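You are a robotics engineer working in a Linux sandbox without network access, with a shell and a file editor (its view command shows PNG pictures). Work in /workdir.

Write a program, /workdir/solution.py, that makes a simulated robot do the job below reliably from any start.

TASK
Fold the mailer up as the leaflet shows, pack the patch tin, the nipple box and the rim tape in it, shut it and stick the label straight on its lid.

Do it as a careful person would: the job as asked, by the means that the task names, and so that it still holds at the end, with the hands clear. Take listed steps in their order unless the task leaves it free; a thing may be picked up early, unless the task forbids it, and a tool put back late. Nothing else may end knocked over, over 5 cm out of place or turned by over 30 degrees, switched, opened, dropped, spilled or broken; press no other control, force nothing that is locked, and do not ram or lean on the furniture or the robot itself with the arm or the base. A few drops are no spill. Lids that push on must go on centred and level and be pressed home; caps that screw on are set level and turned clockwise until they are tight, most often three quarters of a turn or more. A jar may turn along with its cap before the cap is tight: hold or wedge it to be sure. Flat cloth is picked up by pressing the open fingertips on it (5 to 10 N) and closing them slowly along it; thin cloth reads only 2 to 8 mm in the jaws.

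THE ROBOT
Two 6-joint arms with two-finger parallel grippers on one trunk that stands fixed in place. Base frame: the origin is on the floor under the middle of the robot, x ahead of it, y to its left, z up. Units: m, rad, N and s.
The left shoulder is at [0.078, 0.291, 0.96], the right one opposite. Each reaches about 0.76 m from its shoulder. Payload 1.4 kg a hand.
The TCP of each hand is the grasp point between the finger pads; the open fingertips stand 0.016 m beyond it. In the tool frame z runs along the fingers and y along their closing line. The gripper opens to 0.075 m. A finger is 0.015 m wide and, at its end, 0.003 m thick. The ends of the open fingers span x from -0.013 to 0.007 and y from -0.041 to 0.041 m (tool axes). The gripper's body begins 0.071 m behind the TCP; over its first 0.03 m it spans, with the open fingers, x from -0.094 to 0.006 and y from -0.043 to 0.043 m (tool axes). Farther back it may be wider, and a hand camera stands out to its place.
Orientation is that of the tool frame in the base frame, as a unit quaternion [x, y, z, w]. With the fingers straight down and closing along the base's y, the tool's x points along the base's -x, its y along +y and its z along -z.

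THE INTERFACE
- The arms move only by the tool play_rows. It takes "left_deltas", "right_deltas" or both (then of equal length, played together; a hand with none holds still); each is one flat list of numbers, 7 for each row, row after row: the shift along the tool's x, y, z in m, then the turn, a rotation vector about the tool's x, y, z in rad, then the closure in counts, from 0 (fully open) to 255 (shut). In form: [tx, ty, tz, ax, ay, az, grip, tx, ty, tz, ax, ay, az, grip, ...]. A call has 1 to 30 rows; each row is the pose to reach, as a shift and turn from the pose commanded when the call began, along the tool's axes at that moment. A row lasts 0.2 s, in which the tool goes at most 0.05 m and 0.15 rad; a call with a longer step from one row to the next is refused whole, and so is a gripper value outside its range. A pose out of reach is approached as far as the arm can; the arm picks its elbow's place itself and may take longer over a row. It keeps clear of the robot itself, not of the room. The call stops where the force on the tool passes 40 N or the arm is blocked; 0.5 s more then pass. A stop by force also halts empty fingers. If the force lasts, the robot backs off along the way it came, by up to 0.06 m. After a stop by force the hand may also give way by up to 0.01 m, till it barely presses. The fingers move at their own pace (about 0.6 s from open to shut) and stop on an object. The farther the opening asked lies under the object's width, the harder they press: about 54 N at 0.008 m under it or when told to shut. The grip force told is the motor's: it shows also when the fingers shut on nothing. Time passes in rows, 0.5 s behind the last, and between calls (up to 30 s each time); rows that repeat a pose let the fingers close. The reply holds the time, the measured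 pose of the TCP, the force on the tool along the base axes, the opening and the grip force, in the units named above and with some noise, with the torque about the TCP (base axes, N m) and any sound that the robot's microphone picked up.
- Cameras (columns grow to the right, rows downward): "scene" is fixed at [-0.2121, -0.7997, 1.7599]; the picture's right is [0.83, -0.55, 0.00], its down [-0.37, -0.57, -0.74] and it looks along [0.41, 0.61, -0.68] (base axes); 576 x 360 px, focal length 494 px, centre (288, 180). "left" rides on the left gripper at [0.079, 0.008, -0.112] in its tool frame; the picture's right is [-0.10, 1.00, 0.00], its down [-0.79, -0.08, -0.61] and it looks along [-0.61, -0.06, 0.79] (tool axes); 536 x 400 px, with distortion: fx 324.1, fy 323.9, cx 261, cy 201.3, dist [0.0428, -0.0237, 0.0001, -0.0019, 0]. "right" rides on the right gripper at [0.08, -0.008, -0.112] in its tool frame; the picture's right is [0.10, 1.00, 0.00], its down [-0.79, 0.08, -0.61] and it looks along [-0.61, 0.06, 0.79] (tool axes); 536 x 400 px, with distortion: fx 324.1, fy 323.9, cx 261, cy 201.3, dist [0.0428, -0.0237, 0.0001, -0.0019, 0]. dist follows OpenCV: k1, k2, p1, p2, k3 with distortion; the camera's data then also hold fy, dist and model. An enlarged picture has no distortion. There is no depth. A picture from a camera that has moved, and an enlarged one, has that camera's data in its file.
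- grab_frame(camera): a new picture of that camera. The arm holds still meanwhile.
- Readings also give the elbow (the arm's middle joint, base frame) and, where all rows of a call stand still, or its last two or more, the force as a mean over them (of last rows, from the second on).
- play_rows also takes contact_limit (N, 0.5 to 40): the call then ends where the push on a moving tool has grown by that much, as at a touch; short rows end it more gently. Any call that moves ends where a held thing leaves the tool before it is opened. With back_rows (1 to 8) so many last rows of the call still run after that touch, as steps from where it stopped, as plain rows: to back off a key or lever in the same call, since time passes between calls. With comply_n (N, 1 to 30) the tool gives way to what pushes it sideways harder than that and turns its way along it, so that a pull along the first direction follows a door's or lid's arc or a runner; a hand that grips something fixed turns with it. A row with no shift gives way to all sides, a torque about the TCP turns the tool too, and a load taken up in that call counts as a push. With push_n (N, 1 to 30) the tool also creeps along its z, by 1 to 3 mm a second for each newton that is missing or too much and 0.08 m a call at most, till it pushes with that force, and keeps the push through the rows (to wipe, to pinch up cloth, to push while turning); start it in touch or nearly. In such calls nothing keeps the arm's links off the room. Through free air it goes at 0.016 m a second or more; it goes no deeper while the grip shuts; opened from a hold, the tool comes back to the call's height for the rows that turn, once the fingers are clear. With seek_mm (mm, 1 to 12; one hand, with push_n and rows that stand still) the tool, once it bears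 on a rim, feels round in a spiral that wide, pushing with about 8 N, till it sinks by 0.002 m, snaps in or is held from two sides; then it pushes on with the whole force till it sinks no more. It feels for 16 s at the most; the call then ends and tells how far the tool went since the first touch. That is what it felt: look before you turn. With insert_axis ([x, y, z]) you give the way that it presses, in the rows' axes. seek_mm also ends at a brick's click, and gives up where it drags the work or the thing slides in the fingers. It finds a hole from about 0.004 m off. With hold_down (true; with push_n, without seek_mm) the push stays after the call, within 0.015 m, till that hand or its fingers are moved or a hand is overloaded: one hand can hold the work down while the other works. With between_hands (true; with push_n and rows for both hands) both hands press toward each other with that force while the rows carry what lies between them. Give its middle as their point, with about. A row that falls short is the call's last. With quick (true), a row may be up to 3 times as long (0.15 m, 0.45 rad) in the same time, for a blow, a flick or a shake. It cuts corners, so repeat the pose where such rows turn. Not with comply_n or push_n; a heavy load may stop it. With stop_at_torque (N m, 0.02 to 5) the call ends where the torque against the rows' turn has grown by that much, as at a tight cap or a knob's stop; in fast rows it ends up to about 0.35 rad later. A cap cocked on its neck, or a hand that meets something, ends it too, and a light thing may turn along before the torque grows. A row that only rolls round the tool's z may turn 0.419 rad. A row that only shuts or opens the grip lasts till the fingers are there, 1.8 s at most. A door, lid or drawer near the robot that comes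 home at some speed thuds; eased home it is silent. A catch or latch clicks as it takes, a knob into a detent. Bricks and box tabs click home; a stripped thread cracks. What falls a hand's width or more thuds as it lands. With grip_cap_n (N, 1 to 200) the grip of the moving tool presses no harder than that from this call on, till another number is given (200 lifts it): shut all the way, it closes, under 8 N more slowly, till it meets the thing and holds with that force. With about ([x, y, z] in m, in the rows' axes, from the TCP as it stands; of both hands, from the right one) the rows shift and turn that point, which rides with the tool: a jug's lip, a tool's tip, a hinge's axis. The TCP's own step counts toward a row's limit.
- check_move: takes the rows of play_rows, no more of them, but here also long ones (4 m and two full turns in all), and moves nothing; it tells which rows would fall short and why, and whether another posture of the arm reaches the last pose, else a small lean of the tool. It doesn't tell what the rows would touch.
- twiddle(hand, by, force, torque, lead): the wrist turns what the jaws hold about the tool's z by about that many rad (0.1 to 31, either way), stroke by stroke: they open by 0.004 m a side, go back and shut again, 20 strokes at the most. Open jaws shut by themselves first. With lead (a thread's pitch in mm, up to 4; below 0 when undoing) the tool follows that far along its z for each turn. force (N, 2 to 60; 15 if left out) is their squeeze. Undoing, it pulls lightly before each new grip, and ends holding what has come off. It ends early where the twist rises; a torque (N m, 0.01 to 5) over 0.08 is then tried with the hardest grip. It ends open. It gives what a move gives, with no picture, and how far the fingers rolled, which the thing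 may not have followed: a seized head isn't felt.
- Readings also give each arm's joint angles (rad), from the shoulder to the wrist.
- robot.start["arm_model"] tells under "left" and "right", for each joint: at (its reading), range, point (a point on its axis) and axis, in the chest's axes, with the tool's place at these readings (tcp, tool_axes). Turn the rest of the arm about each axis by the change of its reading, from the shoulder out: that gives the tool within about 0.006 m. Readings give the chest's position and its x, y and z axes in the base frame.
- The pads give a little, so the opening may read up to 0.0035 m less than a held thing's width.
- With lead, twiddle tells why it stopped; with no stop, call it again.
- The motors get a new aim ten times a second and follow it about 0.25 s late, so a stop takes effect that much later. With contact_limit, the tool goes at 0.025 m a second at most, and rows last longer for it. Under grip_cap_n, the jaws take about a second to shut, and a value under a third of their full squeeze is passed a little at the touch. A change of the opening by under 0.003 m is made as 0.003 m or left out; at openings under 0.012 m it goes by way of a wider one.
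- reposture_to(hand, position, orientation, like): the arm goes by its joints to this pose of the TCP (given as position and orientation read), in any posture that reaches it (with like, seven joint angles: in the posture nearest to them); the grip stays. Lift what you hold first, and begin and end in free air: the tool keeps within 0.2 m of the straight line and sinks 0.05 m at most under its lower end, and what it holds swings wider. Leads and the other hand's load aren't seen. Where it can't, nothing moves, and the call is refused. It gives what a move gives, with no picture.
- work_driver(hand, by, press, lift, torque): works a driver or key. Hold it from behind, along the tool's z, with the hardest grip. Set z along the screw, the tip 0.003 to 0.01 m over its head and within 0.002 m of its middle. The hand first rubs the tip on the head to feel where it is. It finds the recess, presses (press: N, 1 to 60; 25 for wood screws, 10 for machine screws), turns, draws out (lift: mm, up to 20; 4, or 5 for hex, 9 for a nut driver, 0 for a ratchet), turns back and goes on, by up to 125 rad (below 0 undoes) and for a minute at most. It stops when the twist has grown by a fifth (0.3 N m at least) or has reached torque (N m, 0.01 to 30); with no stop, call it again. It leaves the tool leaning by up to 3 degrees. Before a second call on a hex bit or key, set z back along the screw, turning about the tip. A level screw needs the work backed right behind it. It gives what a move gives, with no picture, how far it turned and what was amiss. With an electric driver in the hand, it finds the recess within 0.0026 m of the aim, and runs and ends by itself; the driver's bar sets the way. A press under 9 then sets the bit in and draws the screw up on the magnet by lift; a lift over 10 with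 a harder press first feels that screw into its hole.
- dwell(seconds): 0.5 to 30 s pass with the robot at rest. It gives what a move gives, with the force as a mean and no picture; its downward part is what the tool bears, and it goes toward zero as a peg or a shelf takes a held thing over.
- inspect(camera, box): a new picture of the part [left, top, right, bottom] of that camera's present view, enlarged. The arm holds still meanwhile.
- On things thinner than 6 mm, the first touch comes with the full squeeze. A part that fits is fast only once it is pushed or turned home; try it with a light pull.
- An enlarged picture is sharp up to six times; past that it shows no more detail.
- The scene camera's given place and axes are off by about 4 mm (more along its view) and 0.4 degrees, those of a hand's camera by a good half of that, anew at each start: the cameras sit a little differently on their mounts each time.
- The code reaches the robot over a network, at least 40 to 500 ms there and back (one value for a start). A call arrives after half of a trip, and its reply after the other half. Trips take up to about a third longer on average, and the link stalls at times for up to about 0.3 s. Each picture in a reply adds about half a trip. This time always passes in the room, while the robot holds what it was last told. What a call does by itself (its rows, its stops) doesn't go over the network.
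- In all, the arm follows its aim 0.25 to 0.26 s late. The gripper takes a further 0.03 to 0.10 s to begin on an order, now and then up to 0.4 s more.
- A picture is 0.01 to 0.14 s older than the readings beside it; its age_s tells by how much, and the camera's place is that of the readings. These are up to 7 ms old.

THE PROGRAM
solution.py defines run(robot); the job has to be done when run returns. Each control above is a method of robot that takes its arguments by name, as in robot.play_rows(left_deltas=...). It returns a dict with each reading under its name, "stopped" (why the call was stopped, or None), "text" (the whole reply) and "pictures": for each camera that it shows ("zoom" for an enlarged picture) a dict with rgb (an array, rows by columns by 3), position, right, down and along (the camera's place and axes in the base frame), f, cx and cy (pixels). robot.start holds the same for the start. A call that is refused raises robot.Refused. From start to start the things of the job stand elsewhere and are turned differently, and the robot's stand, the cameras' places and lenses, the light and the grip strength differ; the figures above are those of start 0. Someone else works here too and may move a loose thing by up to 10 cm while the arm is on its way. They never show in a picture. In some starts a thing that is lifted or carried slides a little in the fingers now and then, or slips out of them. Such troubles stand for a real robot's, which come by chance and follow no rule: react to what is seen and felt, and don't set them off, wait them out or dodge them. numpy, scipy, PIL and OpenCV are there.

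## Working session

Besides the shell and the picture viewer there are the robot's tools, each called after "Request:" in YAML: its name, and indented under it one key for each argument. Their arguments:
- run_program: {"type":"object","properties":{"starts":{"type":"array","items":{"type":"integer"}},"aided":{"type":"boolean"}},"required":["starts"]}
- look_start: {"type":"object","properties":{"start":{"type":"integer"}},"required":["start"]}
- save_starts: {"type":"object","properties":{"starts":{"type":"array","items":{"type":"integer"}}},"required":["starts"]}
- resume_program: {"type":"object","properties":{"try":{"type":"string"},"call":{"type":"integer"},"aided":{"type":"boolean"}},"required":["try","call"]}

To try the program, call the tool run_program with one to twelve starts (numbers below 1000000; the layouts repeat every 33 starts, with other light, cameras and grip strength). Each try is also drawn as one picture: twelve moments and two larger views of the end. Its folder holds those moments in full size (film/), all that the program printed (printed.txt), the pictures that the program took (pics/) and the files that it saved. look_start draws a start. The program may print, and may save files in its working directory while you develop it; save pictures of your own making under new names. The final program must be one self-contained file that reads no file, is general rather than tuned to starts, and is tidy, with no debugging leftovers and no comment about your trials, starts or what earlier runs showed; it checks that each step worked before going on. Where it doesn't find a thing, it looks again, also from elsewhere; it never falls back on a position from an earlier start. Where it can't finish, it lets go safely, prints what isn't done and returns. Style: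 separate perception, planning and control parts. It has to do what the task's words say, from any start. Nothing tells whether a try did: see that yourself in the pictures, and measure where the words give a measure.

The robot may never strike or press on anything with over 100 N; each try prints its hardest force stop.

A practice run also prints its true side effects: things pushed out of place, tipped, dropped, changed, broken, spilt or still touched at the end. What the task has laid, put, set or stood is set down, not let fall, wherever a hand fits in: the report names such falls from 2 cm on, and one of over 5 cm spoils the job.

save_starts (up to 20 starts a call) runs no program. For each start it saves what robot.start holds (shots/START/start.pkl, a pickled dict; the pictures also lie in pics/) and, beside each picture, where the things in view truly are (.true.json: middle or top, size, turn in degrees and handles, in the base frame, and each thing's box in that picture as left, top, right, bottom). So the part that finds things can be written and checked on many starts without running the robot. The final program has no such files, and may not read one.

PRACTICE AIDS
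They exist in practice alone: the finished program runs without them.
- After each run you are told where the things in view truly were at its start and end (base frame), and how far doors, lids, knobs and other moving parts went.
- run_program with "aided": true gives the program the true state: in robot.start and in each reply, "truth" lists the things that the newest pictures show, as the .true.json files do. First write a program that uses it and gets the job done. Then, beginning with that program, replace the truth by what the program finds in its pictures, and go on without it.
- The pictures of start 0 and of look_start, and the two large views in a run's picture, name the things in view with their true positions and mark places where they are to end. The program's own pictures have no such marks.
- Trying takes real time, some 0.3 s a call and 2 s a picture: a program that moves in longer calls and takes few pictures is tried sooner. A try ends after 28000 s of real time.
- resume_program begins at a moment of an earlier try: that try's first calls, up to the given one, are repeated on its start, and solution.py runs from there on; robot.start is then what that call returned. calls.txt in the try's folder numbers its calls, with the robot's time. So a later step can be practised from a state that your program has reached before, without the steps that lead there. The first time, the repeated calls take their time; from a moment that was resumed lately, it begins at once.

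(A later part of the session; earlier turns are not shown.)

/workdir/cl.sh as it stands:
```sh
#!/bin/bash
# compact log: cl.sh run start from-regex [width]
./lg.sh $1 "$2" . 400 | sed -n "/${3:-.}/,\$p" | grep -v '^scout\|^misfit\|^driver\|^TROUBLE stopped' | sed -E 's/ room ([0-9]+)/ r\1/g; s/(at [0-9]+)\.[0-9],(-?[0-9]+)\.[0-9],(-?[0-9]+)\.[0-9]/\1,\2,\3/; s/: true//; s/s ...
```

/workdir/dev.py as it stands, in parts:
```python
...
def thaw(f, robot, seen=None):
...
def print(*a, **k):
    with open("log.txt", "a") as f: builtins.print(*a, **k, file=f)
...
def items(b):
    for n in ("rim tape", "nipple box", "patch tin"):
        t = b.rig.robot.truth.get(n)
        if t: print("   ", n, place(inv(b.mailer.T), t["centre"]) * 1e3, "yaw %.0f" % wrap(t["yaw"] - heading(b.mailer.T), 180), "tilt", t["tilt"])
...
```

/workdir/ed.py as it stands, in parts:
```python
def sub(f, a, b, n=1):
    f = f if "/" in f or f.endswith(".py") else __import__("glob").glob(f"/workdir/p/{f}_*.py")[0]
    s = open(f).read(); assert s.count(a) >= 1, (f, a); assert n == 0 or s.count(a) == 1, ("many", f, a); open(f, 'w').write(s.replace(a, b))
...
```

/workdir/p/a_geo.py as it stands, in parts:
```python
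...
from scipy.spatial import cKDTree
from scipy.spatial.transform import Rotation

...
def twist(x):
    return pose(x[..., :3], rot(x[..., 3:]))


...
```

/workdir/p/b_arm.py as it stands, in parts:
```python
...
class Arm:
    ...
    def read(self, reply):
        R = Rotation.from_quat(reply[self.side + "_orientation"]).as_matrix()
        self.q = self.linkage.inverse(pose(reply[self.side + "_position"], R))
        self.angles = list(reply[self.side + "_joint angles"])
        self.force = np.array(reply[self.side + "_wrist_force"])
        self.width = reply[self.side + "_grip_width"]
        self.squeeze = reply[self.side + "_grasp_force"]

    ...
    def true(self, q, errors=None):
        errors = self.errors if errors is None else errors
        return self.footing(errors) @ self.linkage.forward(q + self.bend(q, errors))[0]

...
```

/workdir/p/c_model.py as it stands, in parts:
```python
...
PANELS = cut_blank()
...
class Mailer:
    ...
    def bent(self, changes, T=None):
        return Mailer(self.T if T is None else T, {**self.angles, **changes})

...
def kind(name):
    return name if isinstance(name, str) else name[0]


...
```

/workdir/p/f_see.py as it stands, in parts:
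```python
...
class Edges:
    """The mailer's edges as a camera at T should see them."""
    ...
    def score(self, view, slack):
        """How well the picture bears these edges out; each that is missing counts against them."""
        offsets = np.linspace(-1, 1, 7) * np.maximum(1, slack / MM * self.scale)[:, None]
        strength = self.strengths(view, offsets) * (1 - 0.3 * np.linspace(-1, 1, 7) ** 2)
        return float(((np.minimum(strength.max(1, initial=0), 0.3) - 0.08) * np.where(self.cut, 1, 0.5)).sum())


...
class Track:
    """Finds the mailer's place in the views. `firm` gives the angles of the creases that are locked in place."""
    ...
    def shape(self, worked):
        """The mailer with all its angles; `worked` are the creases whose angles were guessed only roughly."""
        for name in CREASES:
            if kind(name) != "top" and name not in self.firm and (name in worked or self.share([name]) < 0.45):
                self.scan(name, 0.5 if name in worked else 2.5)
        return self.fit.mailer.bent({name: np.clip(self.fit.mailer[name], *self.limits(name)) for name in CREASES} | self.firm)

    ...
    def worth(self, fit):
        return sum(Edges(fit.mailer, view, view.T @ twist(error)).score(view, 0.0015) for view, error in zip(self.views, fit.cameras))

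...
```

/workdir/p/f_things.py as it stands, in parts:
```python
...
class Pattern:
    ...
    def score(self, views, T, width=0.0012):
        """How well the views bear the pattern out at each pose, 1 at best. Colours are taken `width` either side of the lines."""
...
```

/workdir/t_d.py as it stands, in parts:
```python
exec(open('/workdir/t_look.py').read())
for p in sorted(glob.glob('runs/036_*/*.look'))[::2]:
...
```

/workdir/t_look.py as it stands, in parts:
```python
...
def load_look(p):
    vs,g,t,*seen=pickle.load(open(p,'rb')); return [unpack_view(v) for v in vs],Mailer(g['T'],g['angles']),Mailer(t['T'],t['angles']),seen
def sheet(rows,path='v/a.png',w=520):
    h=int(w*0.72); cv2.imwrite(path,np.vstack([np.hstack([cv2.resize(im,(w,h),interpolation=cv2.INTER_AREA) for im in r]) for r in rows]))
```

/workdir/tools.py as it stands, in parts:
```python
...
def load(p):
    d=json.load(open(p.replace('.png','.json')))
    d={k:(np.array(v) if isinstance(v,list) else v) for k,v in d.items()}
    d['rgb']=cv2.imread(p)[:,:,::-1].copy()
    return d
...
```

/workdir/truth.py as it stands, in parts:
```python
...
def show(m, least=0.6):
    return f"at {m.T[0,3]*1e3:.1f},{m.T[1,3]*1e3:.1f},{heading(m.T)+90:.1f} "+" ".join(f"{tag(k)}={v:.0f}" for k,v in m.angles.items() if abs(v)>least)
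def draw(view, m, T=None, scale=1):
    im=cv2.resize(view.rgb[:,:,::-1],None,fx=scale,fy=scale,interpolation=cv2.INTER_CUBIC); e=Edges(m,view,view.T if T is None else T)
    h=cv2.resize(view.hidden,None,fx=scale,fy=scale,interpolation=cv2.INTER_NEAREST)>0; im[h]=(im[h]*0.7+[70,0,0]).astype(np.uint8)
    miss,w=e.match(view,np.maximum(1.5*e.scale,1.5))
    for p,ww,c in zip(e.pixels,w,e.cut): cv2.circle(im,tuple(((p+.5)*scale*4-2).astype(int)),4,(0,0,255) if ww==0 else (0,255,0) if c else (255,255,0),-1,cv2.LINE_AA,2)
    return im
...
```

```bash
cd /workdir && cat dev.py && cat ed.py && cat off.py && cat t_x.py && cat lg.sh && cat t_look.py
```

```text
import pickle, time
np.set_printoptions(precision=1, suppress=True, linewidth=200)
exec(open('/workdir/truth.py').read())
class Spy:
    def __init__(self, robot):
        self._r = robot; self.start = robot.start; self.Refused = robot.Refused; self.n = 0; self.truth = {}; self.last = []; self.t = 0
        self._note(robot.start)
    def _note(self, r):
        if r.get("pictures") and r.get("truth") is not None:
            self.last = r["truth"]
            for t in self.last: self.truth[t["name"]] = t
        self.t = r.get("time", self.t)
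        for t in r.get("truth") or []:
            if t["name"] == "mailer" and not r.get("pictures"):
                with open("trace.txt", "a") as f: builtins.print(self.n, t["centre"], t["yaw"], t["tilt"], " ".join(f"{tag(crease_of(x['name']))}={x['now']:.0f}" for x in r["truth"] if "now" in x and x["name"].startswith("mailer") and abs(x["now"]) > 2), file=f)
    def __getattr__(self, name):
        def call(**kw):
            r = getattr(self._r, name)(**kw); self.n += 1; self._note(r)
            if r.get("stopped") and name != "check_move": print(f"  [{self.n}] stopped:", r["stopped"])
            if name in ("play_rows", "reposture_to", "dwell"):
                for l in r["text"].split("\n"):
                    if not l.startswith(("left_", "right_", "time:", "chest ", "left joints allow", "right joints allow", "stopped", "stops so far")): print(f"  [{self.n}] TEXT", l[:300])
            return r
        return call
def freeze(o, seen=None):
    seen = {} if seen is None else seen
    if id(o) in seen: return ("@", id(o))
    if isinstance(o, Spy) or type(o).__name__ == "Dummy": return ("robot",)
    if type(o).__name__ in globals() and hasattr(o, "__dict__") and not isinstance(o, type):
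        seen[id(o)] = o
        return ("obj", id(o), type(o).__name__, freeze(o.__dict__, seen))
    if isinstance(o, dict): return ("dict", [(freeze(k, seen), freeze(v, seen)) for k, v in o.items()])
    if isinstance(o, (list, tuple)): return (type(o).__name__, [freeze(v, seen) for v in o])
    return ("val", o)
def thaw(f, robot, seen=None):
    seen = {} if seen is None else seen
    k = f[0]
    if k == "@": return seen[f[1]]
    if k == "robot": return robot
    if k == "val": return f[1]
    if k == "obj":
        cls = globals()["Job" if f[2] in ("Bench",) and "Job" in globals() else f[2]]
        o = seen[f[1]] = cls.__new__(cls); o.__dict__.update(thaw(f[3], robot, seen)); return o
    if k == "dict": return {thaw(a, robot, seen): thaw(b, robot, seen) for a, b in f[1]}
    return (list if k == "list" else tuple)(thaw(v, robot, seen) for v in f[1])
def save(b, name, quiet=False):
    wide = b.eyes.wide; b.eyes.wide = View.__new__(View); b.eyes.wide.__dict__.update({k: v for k, v in wide.__dict__.items() if k in ("T", "f", "centre", "dist", "size")})
    pickle.dump((b.rig.robot.n, freeze(b)), open(name + ".pkl", "wb")); b.eyes.wide = wide
    if not quiet: print("SAVED", name, "after call", b.rig.robot.n, "t=%.0f" % b.rig.robot.t)
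def restore(robot, path):
    n, f = pickle.load(open(path if path[0] == "/" else "/workdir/runs/" + path, "rb")); robot.n = n
    return thaw(f, robot)
NSHOT = [0]
def shot(b, label, at=None, w=0.2, arm=None):
    """Picture for me; returns the true mailer."""
    NSHOT[0] += 1
    at = place(b.mailer.T, np.array([0, 0, 0.04]) if at is None else np.array(at) * MM)
    v = b.eyes.hand(arm) if arm else b.eyes.scene(at[None], w * 0.62)
    cv2.imwrite(f"s{NSHOT[0]:02d}_{label}.png", v.rgb[:, :, ::-1])
    t = true_mailer(b.rig.robot.last, b.mailer)
    listed = {crease_of(x["name"]) for x in b.rig.robot.last if "now" in x}
    print(f"  [{b.rig.robot.n}] {label}: true", " ".join(f"{tag(c)}={t[c]:.0f}" for c in CREASES if c in listed and abs(t[c]) > 2), show(t, 999))
    return t
def state(b, arm, label="", point=TIP):
    Mi = inv(b.mailer.T); tip = lambda T: place(Mi @ T, point) * 1e3
    print(f"  [{b.rig.robot.n}] {label} {arm.side[0]} tip", tip(arm.at), "aim-at", tip(arm.aim) - tip(arm.at), "F", Mi[:3, :3] @ arm.force, "w %.1f sq %.0f" % (arm.width * 1e3, arm.squeeze))
def pack_view(v):
    d = dict(v.__dict__); d.pop("tan"); d.pop("warmth"); d["rgb"] = cv2.imencode(".png", v.rgb)[1]; d["hidden"] = cv2.imencode(".png", v.hidden)[1]; return d
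def unpack_view(d):
    v = View.__new__(View); v.__dict__.update(d); v.rgb = cv2.imdecode(d["rgb"], 1); v.hidden = cv2.imdecode(d["hidden"], 0)
    red, _, blue = cv2.split(cv2.GaussianBlur(v.rgb.astype(np.float32), (0, 0), 0.7)); v.tan, v.warmth = red - blue, (red - blue) / (red + 10); return v
MISFIT = [0]; AID = False; VERBOSE = False; SHOTS = True
def keepview(v, label):
    NSHOT[0] += 1; cv2.imwrite(f"s{NSHOT[0]:02d}_{label}.png", v.rgb[:, :, ::-1]); pickle.dump(pack_view(v), open(f"s{NSHOT[0]:02d}_{label}.view", "wb"))
def lshot(b, label, P, arm=None, w=0.09):
    NSHOT[0] += 1
    v = b.eyes.hand(arm) if arm else b.eyes.scene(P[None], w)
    cv2.imwrite(f"s{NSHOT[0]:02d}_{label}.png", v.rgb[:, :, ::-1])
    t = [t for t in b.rig.robot.last if t["name"] == "label"]
    if t and not arm:
        t = t[0]; Mi = inv(b.mailer.T)
        print("  ", label, "true label", place(Mi, t["centre"]) * 1e3, "yaw %.1f" % wrap(t["yaw"] - heading(b.mailer.T)), t["tilt"], t["foot_top_z"])
def _wrap(cls, name, after=None, before=None):
    f = getattr(cls, name)
    def g(self, *a, **k):
        if before: before(self, *a, **k)
        r = f(self, *a, **k)
        if after: after(self, r, *a, **k)
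        return r
    setattr(cls, name, g)
LAST = {}
def _tracked(b, r): LAST["track"], LAST["guess"] = r, b.mailer
def _before_look(b, *w): b.rig.robot.truth = {}
def _looked(b, r, *worked):
    spy, guess, track = b.rig.robot, LAST["guess"], LAST["track"]; NSHOT[0] += 1
    cv2.imwrite(f"s{NSHOT[0]:02d}_look.png", track.views[0].rgb[:, :, ::-1])
    true = {crease_of(x["name"]): x["now"] for x in spy.truth.values() if "now" in x and x["name"].startswith("mailer")}
    pickle.dump(([pack_view(v) for v in track.views], guess.__dict__, b.mailer.__dict__, true, worked), open(f"s{NSHOT[0]:02d}_look.look", "wb"))
    wrong = {c: v for c, v in true.items() if abs(v - b.mailer[c]) > 6 and c not in b.firm}
    print(f"[{spy.n}] t={spy.t:.0f} s{NSHOT[0]}:", show(b.mailer.bent(dict.fromkeys(b.firm, 0)), 3), "%.2f" % track.share(PANELS), "WRONG " + " ".join(f"{tag(c)}={v:.0f}" for c, v in wrong.items()) if wrong else "")
    if AID: b.mailer = b.mailer.bent({c: v for c, v in true.items() if c not in b.firm})
    if SHOTS: save(b, "s%02d" % NSHOT[0], True)
def _waited(rig, r, seconds):
    b = LAST.get("job")
    if b and seconds >= 2 and SHOTS: shot(b, "wait")
_wrap(Bench, "track", _tracked); _wrap(Bench, "look", _looked, _before_look); _wrap(Rig, "wait", _waited)
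for _n in ("shove", "pinch", "sweep", "lead", "roll", "crimp", "tuck", "transfer", "peel", "tap"):
    _wrap(Hands, _n, None, lambda b, s, *a, _n=_n, **k: tell(_n, s))
def begin(robot):
    b = LAST["job"] = Job(Spy(robot)); b.survey(); print("misfit %.2f" % MISFIT[0]); b.scout()
    pickle.dump(([pack_view(v) for v in b.scouted], b.space.things), open("scout.views", "wb")); b.scouted = None
    return b
def auto(robot, *paths):
    def off(p):
        b = restore(Spy(robot), p + ".pkl")
        return sum(norm(arm.linkage.forward(arm.q)[0][:3, 3] - robot.start[arm.side + "_position"]) for arm in b.rig.arms)
    path = min(paths, key=off); print("from", path, "%.4f" % off(path))
    b = LAST["job"] = restore(Spy(robot), path + ".pkl"); b.planner = Planner(b.space, b.rig.arms); NSHOT[0] = 0
    return b
def layout(n):
    import json
    out = {}
    for c in ("scene", "left", "right"):
        d = json.load(open(f"/workdir/shots/{n % 33}/pics/000_{c}.true.json"))
        for t in (d if isinstance(d, list) else d["things"]): out[t["name"]] = t
    return list(out.values())
def keep(b, name):
    b.eyes.scene(b.mailer.points()); save(b, name)
def desc(s): return '%s %s %s room %.0f' % (s.arm.side, tag(s.panel), [round(v, 3) if abs(v) < 1 else round(v) for v in s.x.tolist()], s.room * 1e3)
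def tell(what, s): print(what, desc(s), "| " + desc(s.hold) if s.hold else "", show(s.shapes[-1], 999) if gap(s.shapes[0].T, s.shapes[-1].T)[0] > 0.005 else "")
import builtins, traceback
def print(*a, **k):
    with open("log.txt", "a") as f: builtins.print(*a, **k, file=f)
def guarded(f):
    def run(robot):
        t0 = time.time()
        try: f(robot)
        except Exception as e: print(traceback.format_exc()[-900:]); builtins.print("FAILED", repr(e))
        builtins.print("real %.0f s, cpu %.0f s" % (time.time() - t0, time.process_time()))
    return run

def items(b):
    for n in ("rim tape", "nipple box", "patch tin"):
        t = b.rig.robot.truth.get(n)
        if t: print("   ", n, place(inv(b.mailer.T), t["centre"]) * 1e3, "yaw %.0f" % wrap(t["yaw"] - heading(b.mailer.T), 180), "tilt", t["tilt"])
def steps(b, first=None):
    names = ["raise_front", "raise_back", "turn_ears_in", "raise_sides", "roll_sides", "pack", "crease_lid", "shut", "stick_label"]
    for name in names[names.index(first or names[0]):]:
        print("==", name); getattr(b, name)(); builtins.print(name, end=" ")
    b.rest_both(); print("== DONE"); builtins.print("DONE")
BOX = {"front": 89, "back": 90, **{(k, s): v for s in SIDES for k, v in (("front ear", 90), ("back ear", 90), ("outer", 90), ("top", 80), ("inner", 100))}}
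def _took(rig, r, reply):
    b = LAST.get("job")
    if b and b.mailer and (("short by" in reply["text"]) or (reply.get("stopped") and "passed its limit" in reply["stopped"])):
        for arm in rig.arms: state(b, arm, "STOP")
        shot(b, "STOP", w=0.4)
_wrap(Rig, "take", _took)
def rep(b, stroke, l):
    if b.rig.robot.last:
        side = stroke.panel[1]; b.eyes.scene(place(b.mailer.T, vec(0, 0, 0.04))[None], 0.12); t = true_mailer(b.rig.robot.last, b.mailer)
        l = "%-8s o %.1f t %.1f b %.1f" % (l, t["outer", side], t["top", side], t["top", side] + t["inner", side])
    state(b, stroke.arm, l)
def sub(f, a, b, n=1):
    f = f if "/" in f or f.endswith(".py") else __import__("glob").glob(f"/workdir/p/{f}_*.py")[0]
    s = open(f).read(); assert s.count(a) >= 1, (f, a); assert n == 0 or s.count(a) == 1, ("many", f, a); open(f, 'w').write(s.replace(a, b))
def cut(f, a, z, b):
    f = f if "/" in f or f.endswith(".py") else __import__("glob").glob(f"/workdir/p/{f}_*.py")[0]
    s = open(f).read(); i = s.index(a); j = s.index(z, i + 1) if z else len(s); open(f, 'w').write(s[:i] + b + s[j:])
import glob, pickle, sys, time, json
for f in sorted(glob.glob("/workdir/p/[a-y]_*.py")): exec(open(f).read())
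np.set_printoptions(precision=3, suppress=True, linewidth=200)
class Dummy:
    def __init__(s, n=3): s.start = pickle.load(open(f'/workdir/shots/{n}/start.pkl', 'rb')); s.n = 0
exec(open('/workdir/dev.py').read()); del print; np.set_printoptions(precision=3)
import tools
def pic(p): return View(tools.load(p))
def truth_of(n):
    out={}
    for c in ('scene','left','right'):
        d=json.load(open(f'/workdir/shots/{n}/pics/000_{c}.true.json'))
        for t in (d if isinstance(d,list) else d['things']): out[t['name']]=t
    return list(out.values())
__name__='x'; exec(open('/workdir/t_all.py').read())
src=open('/workdir/t_c.py').read(); exec(src[src.rindex('def why(make'):]); exec(src[src.index('def say('):src.index('def near(')])
def M(x,y,yaw,ang={}): return Mailer(shift(x,y,0.7315)@turn(EZ,yaw-90.)).bent(ang)
def use(n):
    global b,L,R,PL
    b=fake(n); L,R=b.rig.arms; PL=b.planner; return b
#!/bin/bash
# lg.sh run start [filter]
for s in $2; do echo "== $1 start $s"; grep -v '^  File\|^    \|^Traceback\|^$' runs/$1_start$s/log.txt | grep -E "${3:-.}" | sed 's/; the commanded pose is now.*//; s/(the readings are from after.*//' | cut -c1-${4:-170}; done
exec(open('/workdir/off.py').read())
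def load_look(p):
    vs,g,t,*seen=pickle.load(open(p,'rb')); return [unpack_view(v) for v in vs],Mailer(g['T'],g['angles']),Mailer(t['T'],t['angles']),seen
def sheet(rows,path='v/a.png',w=520):
    h=int(w*0.72); cv2.imwrite(path,np.vstack([np.hstack([cv2.resize(im,(w,h),interpolation=cv2.INTER_AREA) for im in r]) for r in rows]))
```

```bash
cd /workdir && ./cl.sh 095 25 'turn_ears' 200 | head -50; cat truth.py | head -60; cat tools.py | head -40; ls runs/095_start25 | head -80
```

```text
== turn_ears_in
sweep left beL [0.0,-39,-38,-87,9,17,84] r11 | right base [0.08,-0.03,180,-10,-0.135] r5 
 [254] TEXT right hand out of reach,approached as far as the arm can: row 8 (row 8: the arm would meet the robot's body; short by 0.011 m and 0.035 rad)
 [254] STOP l tip [-163.6 -126.5 196.6] aim-at [ 0.8 0.1 -0.1] F [-0.7 0.7 0.5] w 74.9 sq 0
 [254] STOP r tip [ 83.5 -30.4 0.6] aim-at [-3.4 0.8 41.9] F [-0.5 -0.1 10.1] w 68.9 sq 0
 [255] STOP front=90 back=84 feR=-28 feL=-28 at 331,95,-8 
TROUBLE the right hand falls short
[261] t=593 s19: at 332,88,-9 front=89 back=84 feR=-24 feL=-24 0.82 
sweep left beL [0.0,-40,-22,-74,8,-2,58] r11 | right base [0.123,-0.007,75,44,0.787] r6 
 [270] wait front=90 back=80 feR=-28 feL=-28 beL=147 at 331,95,-8 
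[278] t=630 s21: at 332,88,-9 front=89 back=80 feR=-24 feL=-24 beL=88 0.81 
sweep right beR [0.0,34,-23,-156,7,-2,24] r6 | left base [-0.149,-0.007,96,-1,0.238] r16 
 [287] wait back=80 feR=-28 beR=144 feL=-28 beL=84 at 331,96,-8 
[296] t=675 s23: at 332,88,-9 front=89 back=81 feR=-24 beR=78 feL=-24 beL=89 0.81 
sweep left feL [0.0,-31,-4,0.468,-3,8,18] r11 | right base [0.087,-0.033,180,-4,-0.345] r11 
 [306] wait front=88 back=80 feR=-27 beR=81 feL=149 beL=84 at 335,91,-11 
[314] t=721 s25: at 336,83,-12 front=85 back=81 feR=-24 beR=78 feL=85 beL=88 0.77 
lead left front [0.817,-3,0.347] r24 at 370,40,8 
[332] t=750 s26: at 370,45,8 front=92 back=79 lid=-3 feR=-24 beR=85 feL=86 beL=88 0.76 
sweep right feR [0.0,50,-9,-52,11,-7,-40] r5 | left base [-0.133,-0.011,80,-6,0.742] r16 
 [341] wait front=88 feR=144 beR=81 feL=85 beL=83 at 372,51,8 
[349] t=788 s28: at 370,45,8 front=90 back=79 lid=-3 beR=85 feL=87 beL=87 0.75 WRONG feR=82
sweep right feR [0.0,20,-7,-127,16,8,-49] r11 | left base [-0.148,0.0,72,-8,0.164] r18 
 [358] wait front=88 feR=149 beR=81 feL=85 beL=83 at 372,51,8 
[366] t=829 s30: at 370,44,8 front=90 back=79 lid=-3 beR=85 feL=88 beL=87 0.75 WRONG feR=87
sweep right feR [0.0,31,10,-163,4,-11,5] r11 | left base [-0.125,-0.01,71,-16,0.776] r16 
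 [375] wait front=87 feR=149 beR=81 feL=85 beL=83 at 372,51,8 
[384] t=872 s32: at 370,44,8 front=88 back=79 beR=85 feL=88 beL=88 0.76 WRONG feR=88
sweep right feR [0.0,37,-10,-145,0.395,3,4] r8 | left base [-0.148,-0.007,90,-2,1] r20 
 [393] wait front=86 feR=148 beR=81 feL=85 beL=83 at 372,51,8 
[401] t=916 s34: at 370,44,8 front=88 back=79 lid=-3 beR=85 feL=88 beL=87 0.76 WRONG feR=88
sweep right feR [0.0,24,-2,-121,12,0.773,-38] r11 | left base [-0.066,-0.037,177,-0.911,-0.254] r9 
 [410] wait front=86 back=77 feR=146 beR=81 feL=85 beL=83 at 372,50,8 
[418] t=955 s36: at 370,44,8 front=88 back=79 lid=-3 beR=85 feL=89 beL=87 0.75 WRONG feR=88
cent call last):
<run_path>.Trouble: an ear does not stay in
FLAT={'mailer':{'centre':(0,0)},'front wall':{'centre':(0,-92.9),'pivot':(0,-56.5)},'back wall':{'centre':(0,92.9),'pivot':(0,56.5)},'lid':{'centre':(0,183.8),'pivot':(0,129.2)}}
for sd_,sg in (('left',-1),('right',1)):
    for n_,d_ in {'front ear':{'centre':(110.1,-91.7),'pivot':(84.8,-93.8)},'back ear':{'centre':(110.1,91.7),'pivot':(84.8,93.8)},'outer wall':{'centre':(125.05,0),'pivot':(88.3,0)},'wall top':{'centre':(164.7,0),'pivot':(161.3,0)},'inner wall':{'centre':(204.15,0),'pivot':(168,0)}}.items():
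        FLAT[sd_+' '+n_]={k:(sg*v[0],v[1]) for k,v in d_.items()}
def crease_of(name):
    n=name.replace('mailer ',''); side={'left':-1,'right':1}.get(n.split()[0])
    if side: n=n.split(' ',1)[1]
    n={'front wall':'front','back wall':'back','outer wall':'outer','wall top':'top','inner wall':'inner','lid wing':'wing','tuck flap':'flap','lid flap':'flap'}.get(n,n)
    return (n,side) if side else n
def true_mailer(truth, last=None):
    """Mailer from a truth list (angles not listed are kept from `last`)."""
    ang=dict(last.angles) if last else dict.fromkeys(CREASES,0.0)
    for t in truth:
        if 'now' in t and t['name'].startswith('mailer'): ang[crease_of(t['name'])]=t['now']
    fr=Mailer(np.eye(4),ang).frames(); A,B=[],[]
    for t in truth:
        n=t['name'].replace('mailer ','')
        for k,v in FLAT.get(n,{}).items():
            c='base' if n=='mailer' else crease_of(t['name'])
            if k in t and (k=='pivot' or all(abs(ang[x])<3 for x in lineage(c))):
                A.append(place(fr[c]@inv(PANELS[c].flat),vec(*v,0)*MM)[:2]); B.append(t[k][:2])
    if len(A)<3:
        t=[t for t in truth if t['name']=='mailer']
        return Mailer(shift(*t[0]['centre'][:2],0.7315)@turn(EZ,t[0]['yaw']) if t else last.T,ang)
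    A,B=np.array(A),np.array(B); a,b=A-A.mean(0),B-B.mean(0)
    th=np.degrees(np.arctan2((a[:,0]*b[:,1]-a[:,1]*b[:,0]).sum(),(a*b).sum())); R=turn(EZ,th)
    return Mailer(shift(*(B.mean(0)-R[:2,:2]@A.mean(0)),0.7315)@R,ang)
def tag(name): return str(name) if not isinstance(name,tuple) else ''.join(w[0] for w in name[0].split())+'_LR'[(name[1]>0)+1]
def show(m, least=0.6):
    return f"at {m.T[0,3]*1e3:.1f},{m.T[1,3]*1e3:.1f},{heading(m.T)+90:.1f} "+" ".join(f"{tag(k)}={v:.0f}" for k,v in m.angles.items() if abs(v)>least)
def draw(view, m, T=None, scale=1):
    im=cv2.resize(view.rgb[:,:,::-1],None,fx=scale,fy=scale,interpolation=cv2.INTER_CUBIC); e=Edges(m,view,view.T if T is None else T)
    h=cv2.resize(view.hidden,None,fx=scale,fy=scale,interpolation=cv2.INTER_NEAREST)>0; im[h]=(im[h]*0.7+[70,0,0]).astype(np.uint8)
    miss,w=e.match(view,np.maximum(1.5*e.scale,1.5))
    for p,ww,c in zip(e.pixels,w,e.cut): cv2.circle(im,tuple(((p+.5)*scale*4-2).astype(int)),4,(0,0,255) if ww==0 else (0,255,0) if c else (255,255,0),-1,cv2.LINE_AA,2)
    return im
def true_things(truth):
    """Poses (on the table) of tray and feeder from a truth list."""
    d={t['name']:t for t in truth}; out={}
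    P=np.array([d[n]['centre'][:2] for n in ('patch tin','nipple box','rim tape')]); ax=np.linalg.svd(P-P.mean(0))[2][0]
    out['tray']=shift(*P.mean(0),0.73)@turn(EZ,np.degrees(np.arctan2(ax[1],ax[0])))
    if 'label' in d: out['feeder']=shift(*d['label']['centre'][:2],0.73)@turn(EZ,d['label']['yaw'])@shift(0,0.037,0)
    return out
def true_points(truth):
    t=true_things(truth); out={'tray':block_points(t['tray'],(0.24,0.12,0.02))}
    if 'feeder' in t: out['feeder']=np.vstack([block_points(t['feeder'],(0.12,0.118,0.075)),block_points(t['feeder']@shift(0,-0.037,0.074),(0.1,0.092,0.001))])
    return out

def true_spares(truth):
    d={t['name']:t for t in truth}; out=list(spares().values())
    for sp in out: t=d[sp.name]; sp.T=shift(*t['centre'][:2],t['foot_top_z'][0])@turn(EZ,t['yaw'])
    return out
def tray_rim(truth):
    return apply(true_things(truth)['tray'],vec(*rim_points(np.array([(1,1),(-1,1),(-1,-1),(1,-1)])*[0.12,0.06],0.01)[0].T,0.012))
def true_label(truth):
    t=[t for t in truth if t['name']=='label'][0]; return shift(*t['centre'])@turn(EZ,t['yaw'])
import json, numpy as np, cv2, glob
def load(p):
    d=json.load(open(p.replace('.png','.json')))
    d={k:(np.array(v) if isinstance(v,list) else v) for k,v in d.items()}
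    d['rgb']=cv2.imread(p)[:,:,::-1].copy()
    return d
def proj(c,P):
    P=np.asarray(P,float)-c['position']
    z=P@c['along']; x=P@c['right']/z; y=P@c['down']/z
    if 'dist' in c:
        k1,k2,p1,p2,k3=c['dist']; r2=x*x+y*y; s=1+k1*r2+k2*r2*r2+k3*r2**3
        x,y=x*s+2*p1*x*y+p2*(r2+2*x*x), y*s+p1*(r2+2*y*y)+2*p2*x*y
    return np.stack([c['f']*x+c['cx']-0.5,c.get('fy',c['f'])*y+c['cy']-0.5],-1)
def grid(files,out,cols=3,scale=1.0,size=(576,400)):
    ims=[]
    for f in files:
        im=cv2.imread(f) if isinstance(f,str) else f
        t=np.zeros((size[1],size[0],3),np.uint8); s=min(size[0]/im.shape[1],size[1]/im.shape[0])
        if abs(s-1)>0.01: im=cv2.resize(im,None,fx=s,fy=s,interpolation=cv2.INTER_AREA)
        t[:im.shape[0],:im.shape[1]]=im[:size[1],:size[0]]
        if isinstance(f,str): cv2.putText(t,f.split('/')[-1][:-4],(4,14),0,0.5,(0,255,255),1)
        ims.append(t)
    while len(ims)%cols: ims.append(np.zeros_like(ims[0]))
    g=np.vstack([np.hstack(ims[i:i+cols]) for i in range(0,len(ims),cols)])
    if scale!=1: g=cv2.resize(g,None,fx=scale,fy=scale,interpolation=cv2.INTER_AREA)
    cv2.imwrite(out,g)
FLAT={'mailer':{'centre':(0,0)},'front wall':{'centre':(0,-92.9),'pivot':(0,-56.5)},'back wall':{'centre':(0,92.9),'pivot':(0,56.5)},'lid':{'centre':(0,183.8),'pivot':(0,129.2)}}
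for sd,sg in (('left',-1),('right',1)):
    for n,d in {'front ear':{'centre':(110.1,-91.7),'pivot':(84.8,-93.8)},'back ear':{'centre':(110.1,91.7),'pivot':(84.8,93.8)},'outer wall':{'centre':(125.05,0),'pivot':(88.3,0)},'wall top':{'centre':(164.7,0),'pivot':(161.3,0)},'inner wall':{'centre':(204.15,0),'pivot':(168,0)}}.items():
        FLAT[sd+' '+n]={k:(sg*v[0],v[1]) for k,v in d.items()}
def truepose(truth,z=0.733):
    A,B=[],[]
    for t in truth:
        n=t['name'].replace('mailer ','')
        for k,v in FLAT.get(n,{}).items():
            if abs(t.get('now',0))<0.6 and abs(t[k][2]-0.7315)<0.002: A.append(np.array(v)/1000); B.append(t[k][:2])
    A,B=np.array(A),np.array(B); a,b=A-A.mean(0),B-B.mean(0)
    th=np.arctan2((a[:,0]*b[:,1]-a[:,1]*b[:,0]).sum(),(a*b).sum())
    M=np.eye(4); M[:2,:2]=[[np.cos(th),-np.sin(th)],[np.sin(th),np.cos(th)]]; M[:2,3]=B.mean(0)-M[:2,:2]@A.mean(0); M[2,3]=z
    return M
calls.txt
film
film.png
log.txt
pics
printed.txt
s01_locate.png
s01_locate.view
s02_locate.png
s02_locate.view
s03.pkl
s03_look.look
s03_look.png
s04_wait.png
s05.pkl
s05_look.look
s05_look.png
s06_wait.png
s07.pkl
s07_look.look
s07_look.png
s08_wait.png
s09.pkl
s09_look.look
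s09_look.png
s10.pkl
s10_look.look
s10_look.png
s11_wait.png
s12.pkl
s12_look.look
s12_look.png
s13_wait.png
s14.pkl
s14_look.look
s14_look.png
s15.pkl
s15_look.look
s15_look.png
s16_wait.png
s17.pkl
s17_look.look
s17_look.png
s18_STOP.png
s19.pkl
s19_look.look
s19_look.png
s20_wait.png
s21.pkl
s21_look.look
s21_look.png
s22_wait.png
s23.pkl
s23_look.look
s23_look.png
s24_wait.png
s25.pkl
s25_look.look
s25_look.png
s26.pkl
s26_look.look
s26_look.png
s27_wait.png
s28.pkl
s28_look.look
s28_look.png
s29_wait.png
s30.pkl
s30_look.look
s30_look.png
s31_wait.png
s32.pkl
s32_look.look
s32_look.png
s33_wait.png
s34.pkl
s34_look.look
s34_look.png
s35_wait.png
s36.pkl
```

```bash
cd /workdir && cat > t_t.py <<'EOF'
exec(open('/workdir/t_look.py').read())
views,guess,res,(true,worked)=load_look(sys.argv[1])
print('guess',show(guess)); print('res',show(res)); print({tag(k):round(v) for k,v in true.items() if abs(v)>2}, worked)
tm=res.bent(true)
sheet([[draw(v,res) for v in views],[draw(v,tm) for v in views]])
tr=Track(guess,views,{})
print('first',show(tr.fit.mailer), tr.worth(tr.fit))
n=worked[0]
for a in range(-24,130,8):
    m=tr.fit.mailer.bent({n:a}); print(a,[round(Edges(m,v,v.T@twist(e)).score(v,0.003),1) for v,e in zip(views,tr.fit.cameras)], [int((Edges(m,v,v.T@twist(e)).panel==list(PANELS).index(n)).sum()) for v,e in zip(views,tr.fit.cameras)])
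EOF
python3 t_t.py runs/095_start25/s28_look.look
```

```text
guess at 370.3,45.1,8.1 front=92 back=79 lid=-3 flap=1 feR=85 beR=85 oR=1 tR=2 iR=-5 feL=86 beL=88 wL=-1 oL=1 tL=1 iL=-2
res at 370.4,45.0,8.2 front=90 back=79 lid=-3 flap=2 feR=-1 beR=85 tR=3 iR=-4 feL=87 beL=87 wL=-1 oL=1 tL=2 iL=-3
{'feR': 82, 'beR': 81} (('front ear', 1),)
first at 370.3,44.9,8.1 front=90 back=79 lid=-3 flap=2 feR=86 beR=85 oR=1 tR=3 iR=-5 feL=87 beL=87 wL=-1 oL=1 tL=2 iL=-2 139.72813407787737
-24 [41.7, 42.4, 47.1] [30, 25, 18]
-16 [42.2, 43.1, 47.9] [30, 23, 0]
-8 [46.1, 47.2, 47.2] [30, 21, 18]
0 [48.3, 52.2, 48.3] [30, 18, 18]
8 [46.3, 50.4, 48.3] [30, 15, 19]
16 [45.4, 49.8, 47.7] [30, 0, 21]
24 [46.6, 49.8, 47.6] [0, 0, 23]
32 [45.2, 49.8, 47.0] [23, 0, 38]
40 [45.1, 49.8, 46.8] [25, 1, 43]
48 [45.1, 49.5, 47.1] [25, 5, 43]
56 [45.0, 49.4, 47.2] [26, 8, 43]
64 [45.1, 49.5, 47.3] [25, 10, 43]
72 [45.5, 49.5, 47.9] [26, 12, 43]
80 [46.0, 49.8, 49.8] [26, 13, 43]
88 [46.0, 49.6, 51.5] [26, 13, 43]
96 [45.7, 49.5, 49.3] [26, 14, 43]
104 [44.8, 49.4, 47.3] [25, 14, 43]
112 [44.4, 49.2, 46.6] [38, 22, 43]
120 [44.3, 49.2, 46.4] [37, 22, 43]
128 [44.4, 49.3, 46.2] [37, 21, 43]
```

View /workdir/v/a.png

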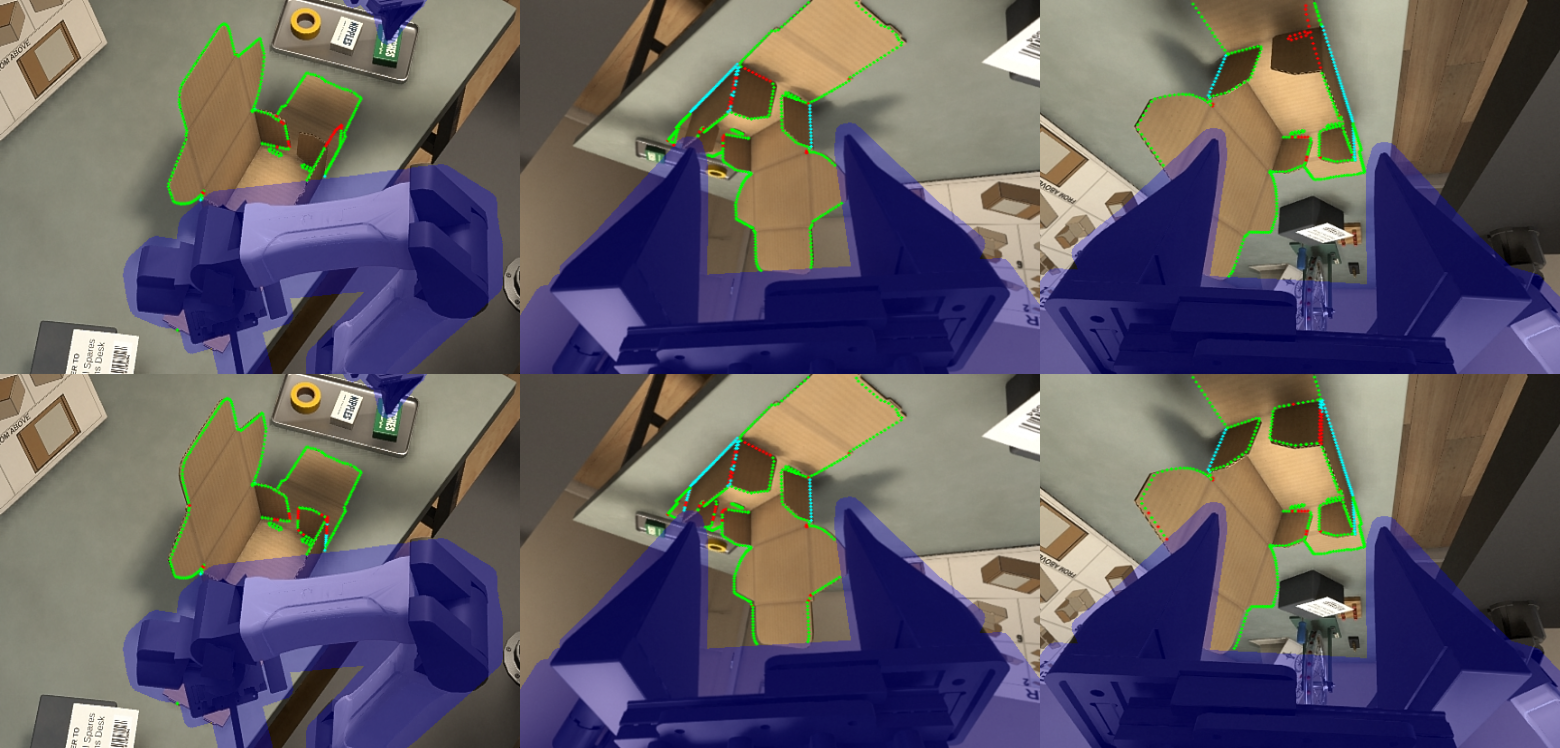

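```bash
cd /workdir && for r in 089 093 095; do grep -H WRONG runs/${r}_start*/log.txt | sed -E 's#runs/##; s#/log.txt:##; s/t=[0-9]+ //; s/at [^ ]+ //' ; done | python3 -c "
import sys,re
for l in sys.stdin:
    a,w=l.split('WRONG'); got=dict(re.findall(r'(\w+)=(-?\d+)',a)); out=[f'{k}:{got.get(k,0)}/{v}' for k,v in re.findall(r'(\w+)=(-?\d+)',w) if abs(int(got.get(k,0))-int(v))>12]
    if out: print(' '.join(a.split()[:2]),*out)
" | cut -c1-100; ls runs/0{89,93,95}_start*/*.look | wc -l
```

```text
089_start1[215] s12: feR:-14/-32
089_start1[254] s16: feR:-17/-32
089_start1[271] s18: feR:-13/-32
089_start1[747] s66: tL:78/92
089_start11[131] s7: feR:0/-26 feL:-3/-26
089_start11[543] s47: iR:43/59 tR:42/28
089_start11[585] s52: tR:69/89 iR:70/90
089_start14[412] s33: iR:52/39
089_start14[517] s43: tR:94/81 feR:27/90 oR:61/90 beR:47/90
089_start3[112] s5: feL:0/-23
089_start3[128] s6: feL:0/-23
089_start3[147] s8: feL:0/-23
089_start3[165] s10: feL:0/-23
089_start3[182] s12: feL:0/-23
089_start3[199] s14: feL:0/-23
089_start3[219] s16: feL:0/-23
089_start3[237] s18: feL:0/-23
089_start3[250] s21: feL:0/-23
089_start3[267] s23: feL:0/-23
089_start3[802] s77: tL:70/92
089_start5[118] s7: feR:-3/-30 feL:-3/-30 front:127/93
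089_start7[162] s9: feL:0/-29
089_start7[676] s62: tL:69/88
089_start8[115] s7: feR:0/-22 feL:0/-22 front:105/91
089_start8[130] s8: feL:0/-21 front:52/73
093_start12[503] s36: tR:61/31
093_start12[556] s39: iR:52/70 tR:52/31
093_start12[608] s42: iR:52/70 tR:52/31
093_start12[659] s45: iR:53/70 tR:52/31
093_start13[446] s40: iR:16/3
093_start13[485] s43: iR:74/104
093_start13[603] s50: tL:68/81
093_start15[125] s10: feL:0/-32 feR:-3/-32 front:117/94
093_start15[396] s36: iR:85/102
093_start15[433] s39: iR:85/98
093_start15[507] s43: iL:54/20
093_start15[596] s46: iL:53/16
093_start15[678] s49: iL:54/16
093_start15[763] s52: iL:53/14
093_start16[339] s27: iR:17/3
093_start16[391] s30: tR:72/90 iR:73/90
093_start17[383] s29: iR:72/95
093_start18[472] s38: tR:72/93
093_start19[372] s29: tR:70/88 iR:71/92
093_start19[466] s33: iL:54/19
093_start2[449] s36: iL:35/7 tL:37/67
093_start20[186] s14: feL:-20/-35
093_start20[201] s15: feL:-20/-35
093_start20[221] s17: feL:-20/-35
093_start20[391] s32: tR:69/93
093_start22[400] s31: tR:79/93
093_start5[120] s7: feR:-4/-27 feL:0/-27 front:126/92
093_start5[481] s35: tR:70/89
093_start5[539] s39: iL:87/102
095_start23[319] s24: feL:0/81
095_start23[431] s34: tL:11/26
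095_start23[521] s37: tL:13/26
095_start23[581] s40: tL:69/93 iL:69/86
095_start24[142] s11: front:62/48
095_start24[169] s13: feL:5/-10
095_start24[504] s40: iL:14/1
095_start24[689] s46: iR:44/70 tR:43/19
095_start24[747] s49: iR:45/70 tR:43/20
095_start24[806] s52: iR:44/70 tR:44/20
095_start24[866] s55: iR:45/70 tR:43/20
095_start24[923] s58: iR:44/70 tR:44/20
095_start25[349] s28: feR:0/82
095_start25[366] s30: feR:0/87
095_start25[384] s32: feR:0/88
095_start25[401] s34: feR:0/88
095_start25[418] s36: feR:0/88
095_start26[653] s38: beR:22/90
095_start26[714] s41: tL:69/88
095_start27[112] s5: feL:0/-30 feR:0/-30 front:119/93
095_start27[350] s27: iR:15/1 tR:16/30
095_start27[367] s28: iR:16/1
095_start27[405] s31: iR:16/1
095_start28[653] s44: iR:54/71 tR:51/31
095_start28[711] s47: iR:51/72 tR:51/31
095_start28[767] s50: iR:53/73 tR:51/31
095_start28[825] s53: iR:52/73 tR:51/30
095_start28[886] s56: iR:54/73 tR:52/30
095_start29[439] s35: tL:14/27
095_start29[495] s38: tL:14/27
095_start30[114] s5: feR:-3/-26 feL:0/-26
095_start30[132] s6: feR:0/-21
095_start30[518] s36: tL:69/89 iL:68/91
095_start31[348] s32: tR:14/27
095_start31[363] s33: tR:14/27
095_start31[400] s36: tR:14/27
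095_start31[569] s42: tL:66/90
095_start35[124] s6: feR:0/-13
095_start35[497] s34: tR:70/83 iR:71/96
095_start48[467] s41: tR:76/91
095_start55[112] s5: feL:0/-36
095_start55[131] s6: feL:0/-36
095_start55[151] s8: feL:0/-36
095_start55[169] s10: feL:-4/-36
095_start55[190] s12: feL:-4/-36
095_start55[207] s14: feL:-4/-36
095_start55[224] s16: feL:-3/-36
095_start55[241] s18: feL:0/-36
095_start55[259] s20: feL:-7/-36
982
```

```bash
cd /workdir && cat > t_u.py <<'EOF'
exec(open('/workdir/t_look.py').read())
import multiprocessing as mp, os
cv2.setNumThreads(1)
if len(sys.argv)>2: exec(open(sys.argv[2]).read())
def firm_of(p):
    n,f=pickle.load(open(p.replace('_look.look','.pkl'),'rb'))
    return thaw([v for k,v in f[3][1] if k==('val','firm')][0],None)
def one(p):
    views,guess,res,(true,worked)=load_look(p); firm=firm_of(p)
    m=Track(guess,views,firm).shape(worked)
    return p,{c:(res[c],m[c],v) for c,v in true.items() if c not in firm}
def hard(p):
    vs,g,t,true,worked=pickle.load(open(p,'rb'))
    return any(abs(t['angles'][c]-v)>12 and kind(c) not in('top',) and not (v<-10 and g['angles'][c]>-5 and 'front' not in worked) for c,v in true.items() if kind(c)!='inner' or v<80)
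ps=sorted(glob.glob('runs/09[35]_start*/*.look')+glob.glob('runs/089_start*/*.look'))
ps=[p for i,p in enumerate(ps) if i%int(sys.argv[1])==0 or hard(p)]
t0=time.time()
with mp.Pool(2) as pool: out=pool.map(one,ps,4)
print(len(ps),'looks',time.time()-t0)
E=np.array([x for _,d in out for x in d.values()])
for i in (0,1): e=np.abs(E[:,i]-E[:,2]); print(['old','new'][i],'>6:',(e>6).sum(),'>12:',(e>12).sum(),'>40:',(e>40).sum(),'mean',e.mean())
for p,d in out:
    s=[f'{tag(c)} {a:.0f}>{b:.0f}/{v:.0f}' for c,(a,b,v) in d.items() if abs(a-b)>9]
    if s: print(p[5:-10],*s,sep='  ')
EOF
PYTHONPATH=/workdir python3 - <<'EOF'
from ed import *
sub('p/f_see.py','''        """How well the picture bears these edges out; each that is missing counts against them."""
''','''        """How well the picture bears these edges out; each that is missing counts against them, and those that coincide count once."""
''')
sub('p/f_see.py','''        return float(((np.minimum(strength.max(1, initial=0), 0.3) - 0.08) * np.where(self.cut, 1, 0.5)).sum())
''','''        crowd = (1 - cdist(self.pixels, self.pixels) / (4 * self.scale[:, None])).clip(0).sum(1)
        return float(((np.minimum(strength.max(1, initial=0), 0.3) - 0.08) * np.where(self.cut, 1, 0.5) / crowd).sum())
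''')
sub('a','from scipy.spatial.transform','from scipy.spatial.distance import cdist\nfrom scipy.spatial.transform')
EOF
OMP_NUM_THREADS=1 OPENBLAS_NUM_THREADS=1 python3 t_u.py 10
```

```text
159 looks 165.5435130596161
old >6: 165 >12: 98 >40: 9 mean 4.070607220312294
new >6: 148 >12: 77 >40: 2 mean 3.3675071010104
089_start11/s07  feR 2>-24/-26  feL -3>-24/-26
089_start14/s43  tR 94>54/81  iR 94>51/98
089_start5/s07  feR -3>-24/-30  feL -3>-24/-30  front 127>95/93
089_start8/s07  feR -2>-24/-22
093_start15/s10  feL -1>-24/-32  feR -3>-24/-32  front 117>95/94
093_start5/s07  feR -4>-24/-27  feL -2>-24/-27  front 126>94/92
095_start23/s24  feL 0>85/81
095_start24/s43  tR 68>58/69
095_start25/s28  feR -1>86/82
095_start25/s30  feR -1>90/87
095_start25/s32  feR -1>90/88
095_start25/s34  feR -1>90/88
095_start25/s36  feR -1>91/88
095_start26/s38  beR 22>74/90
095_start27/s05  feL -2>-24/-30  front 119>91/93
095_start30/s05  feR -3>-24/-26  feL -3>-24/-26
095_start55/s05  feL -1>-24/-36
```

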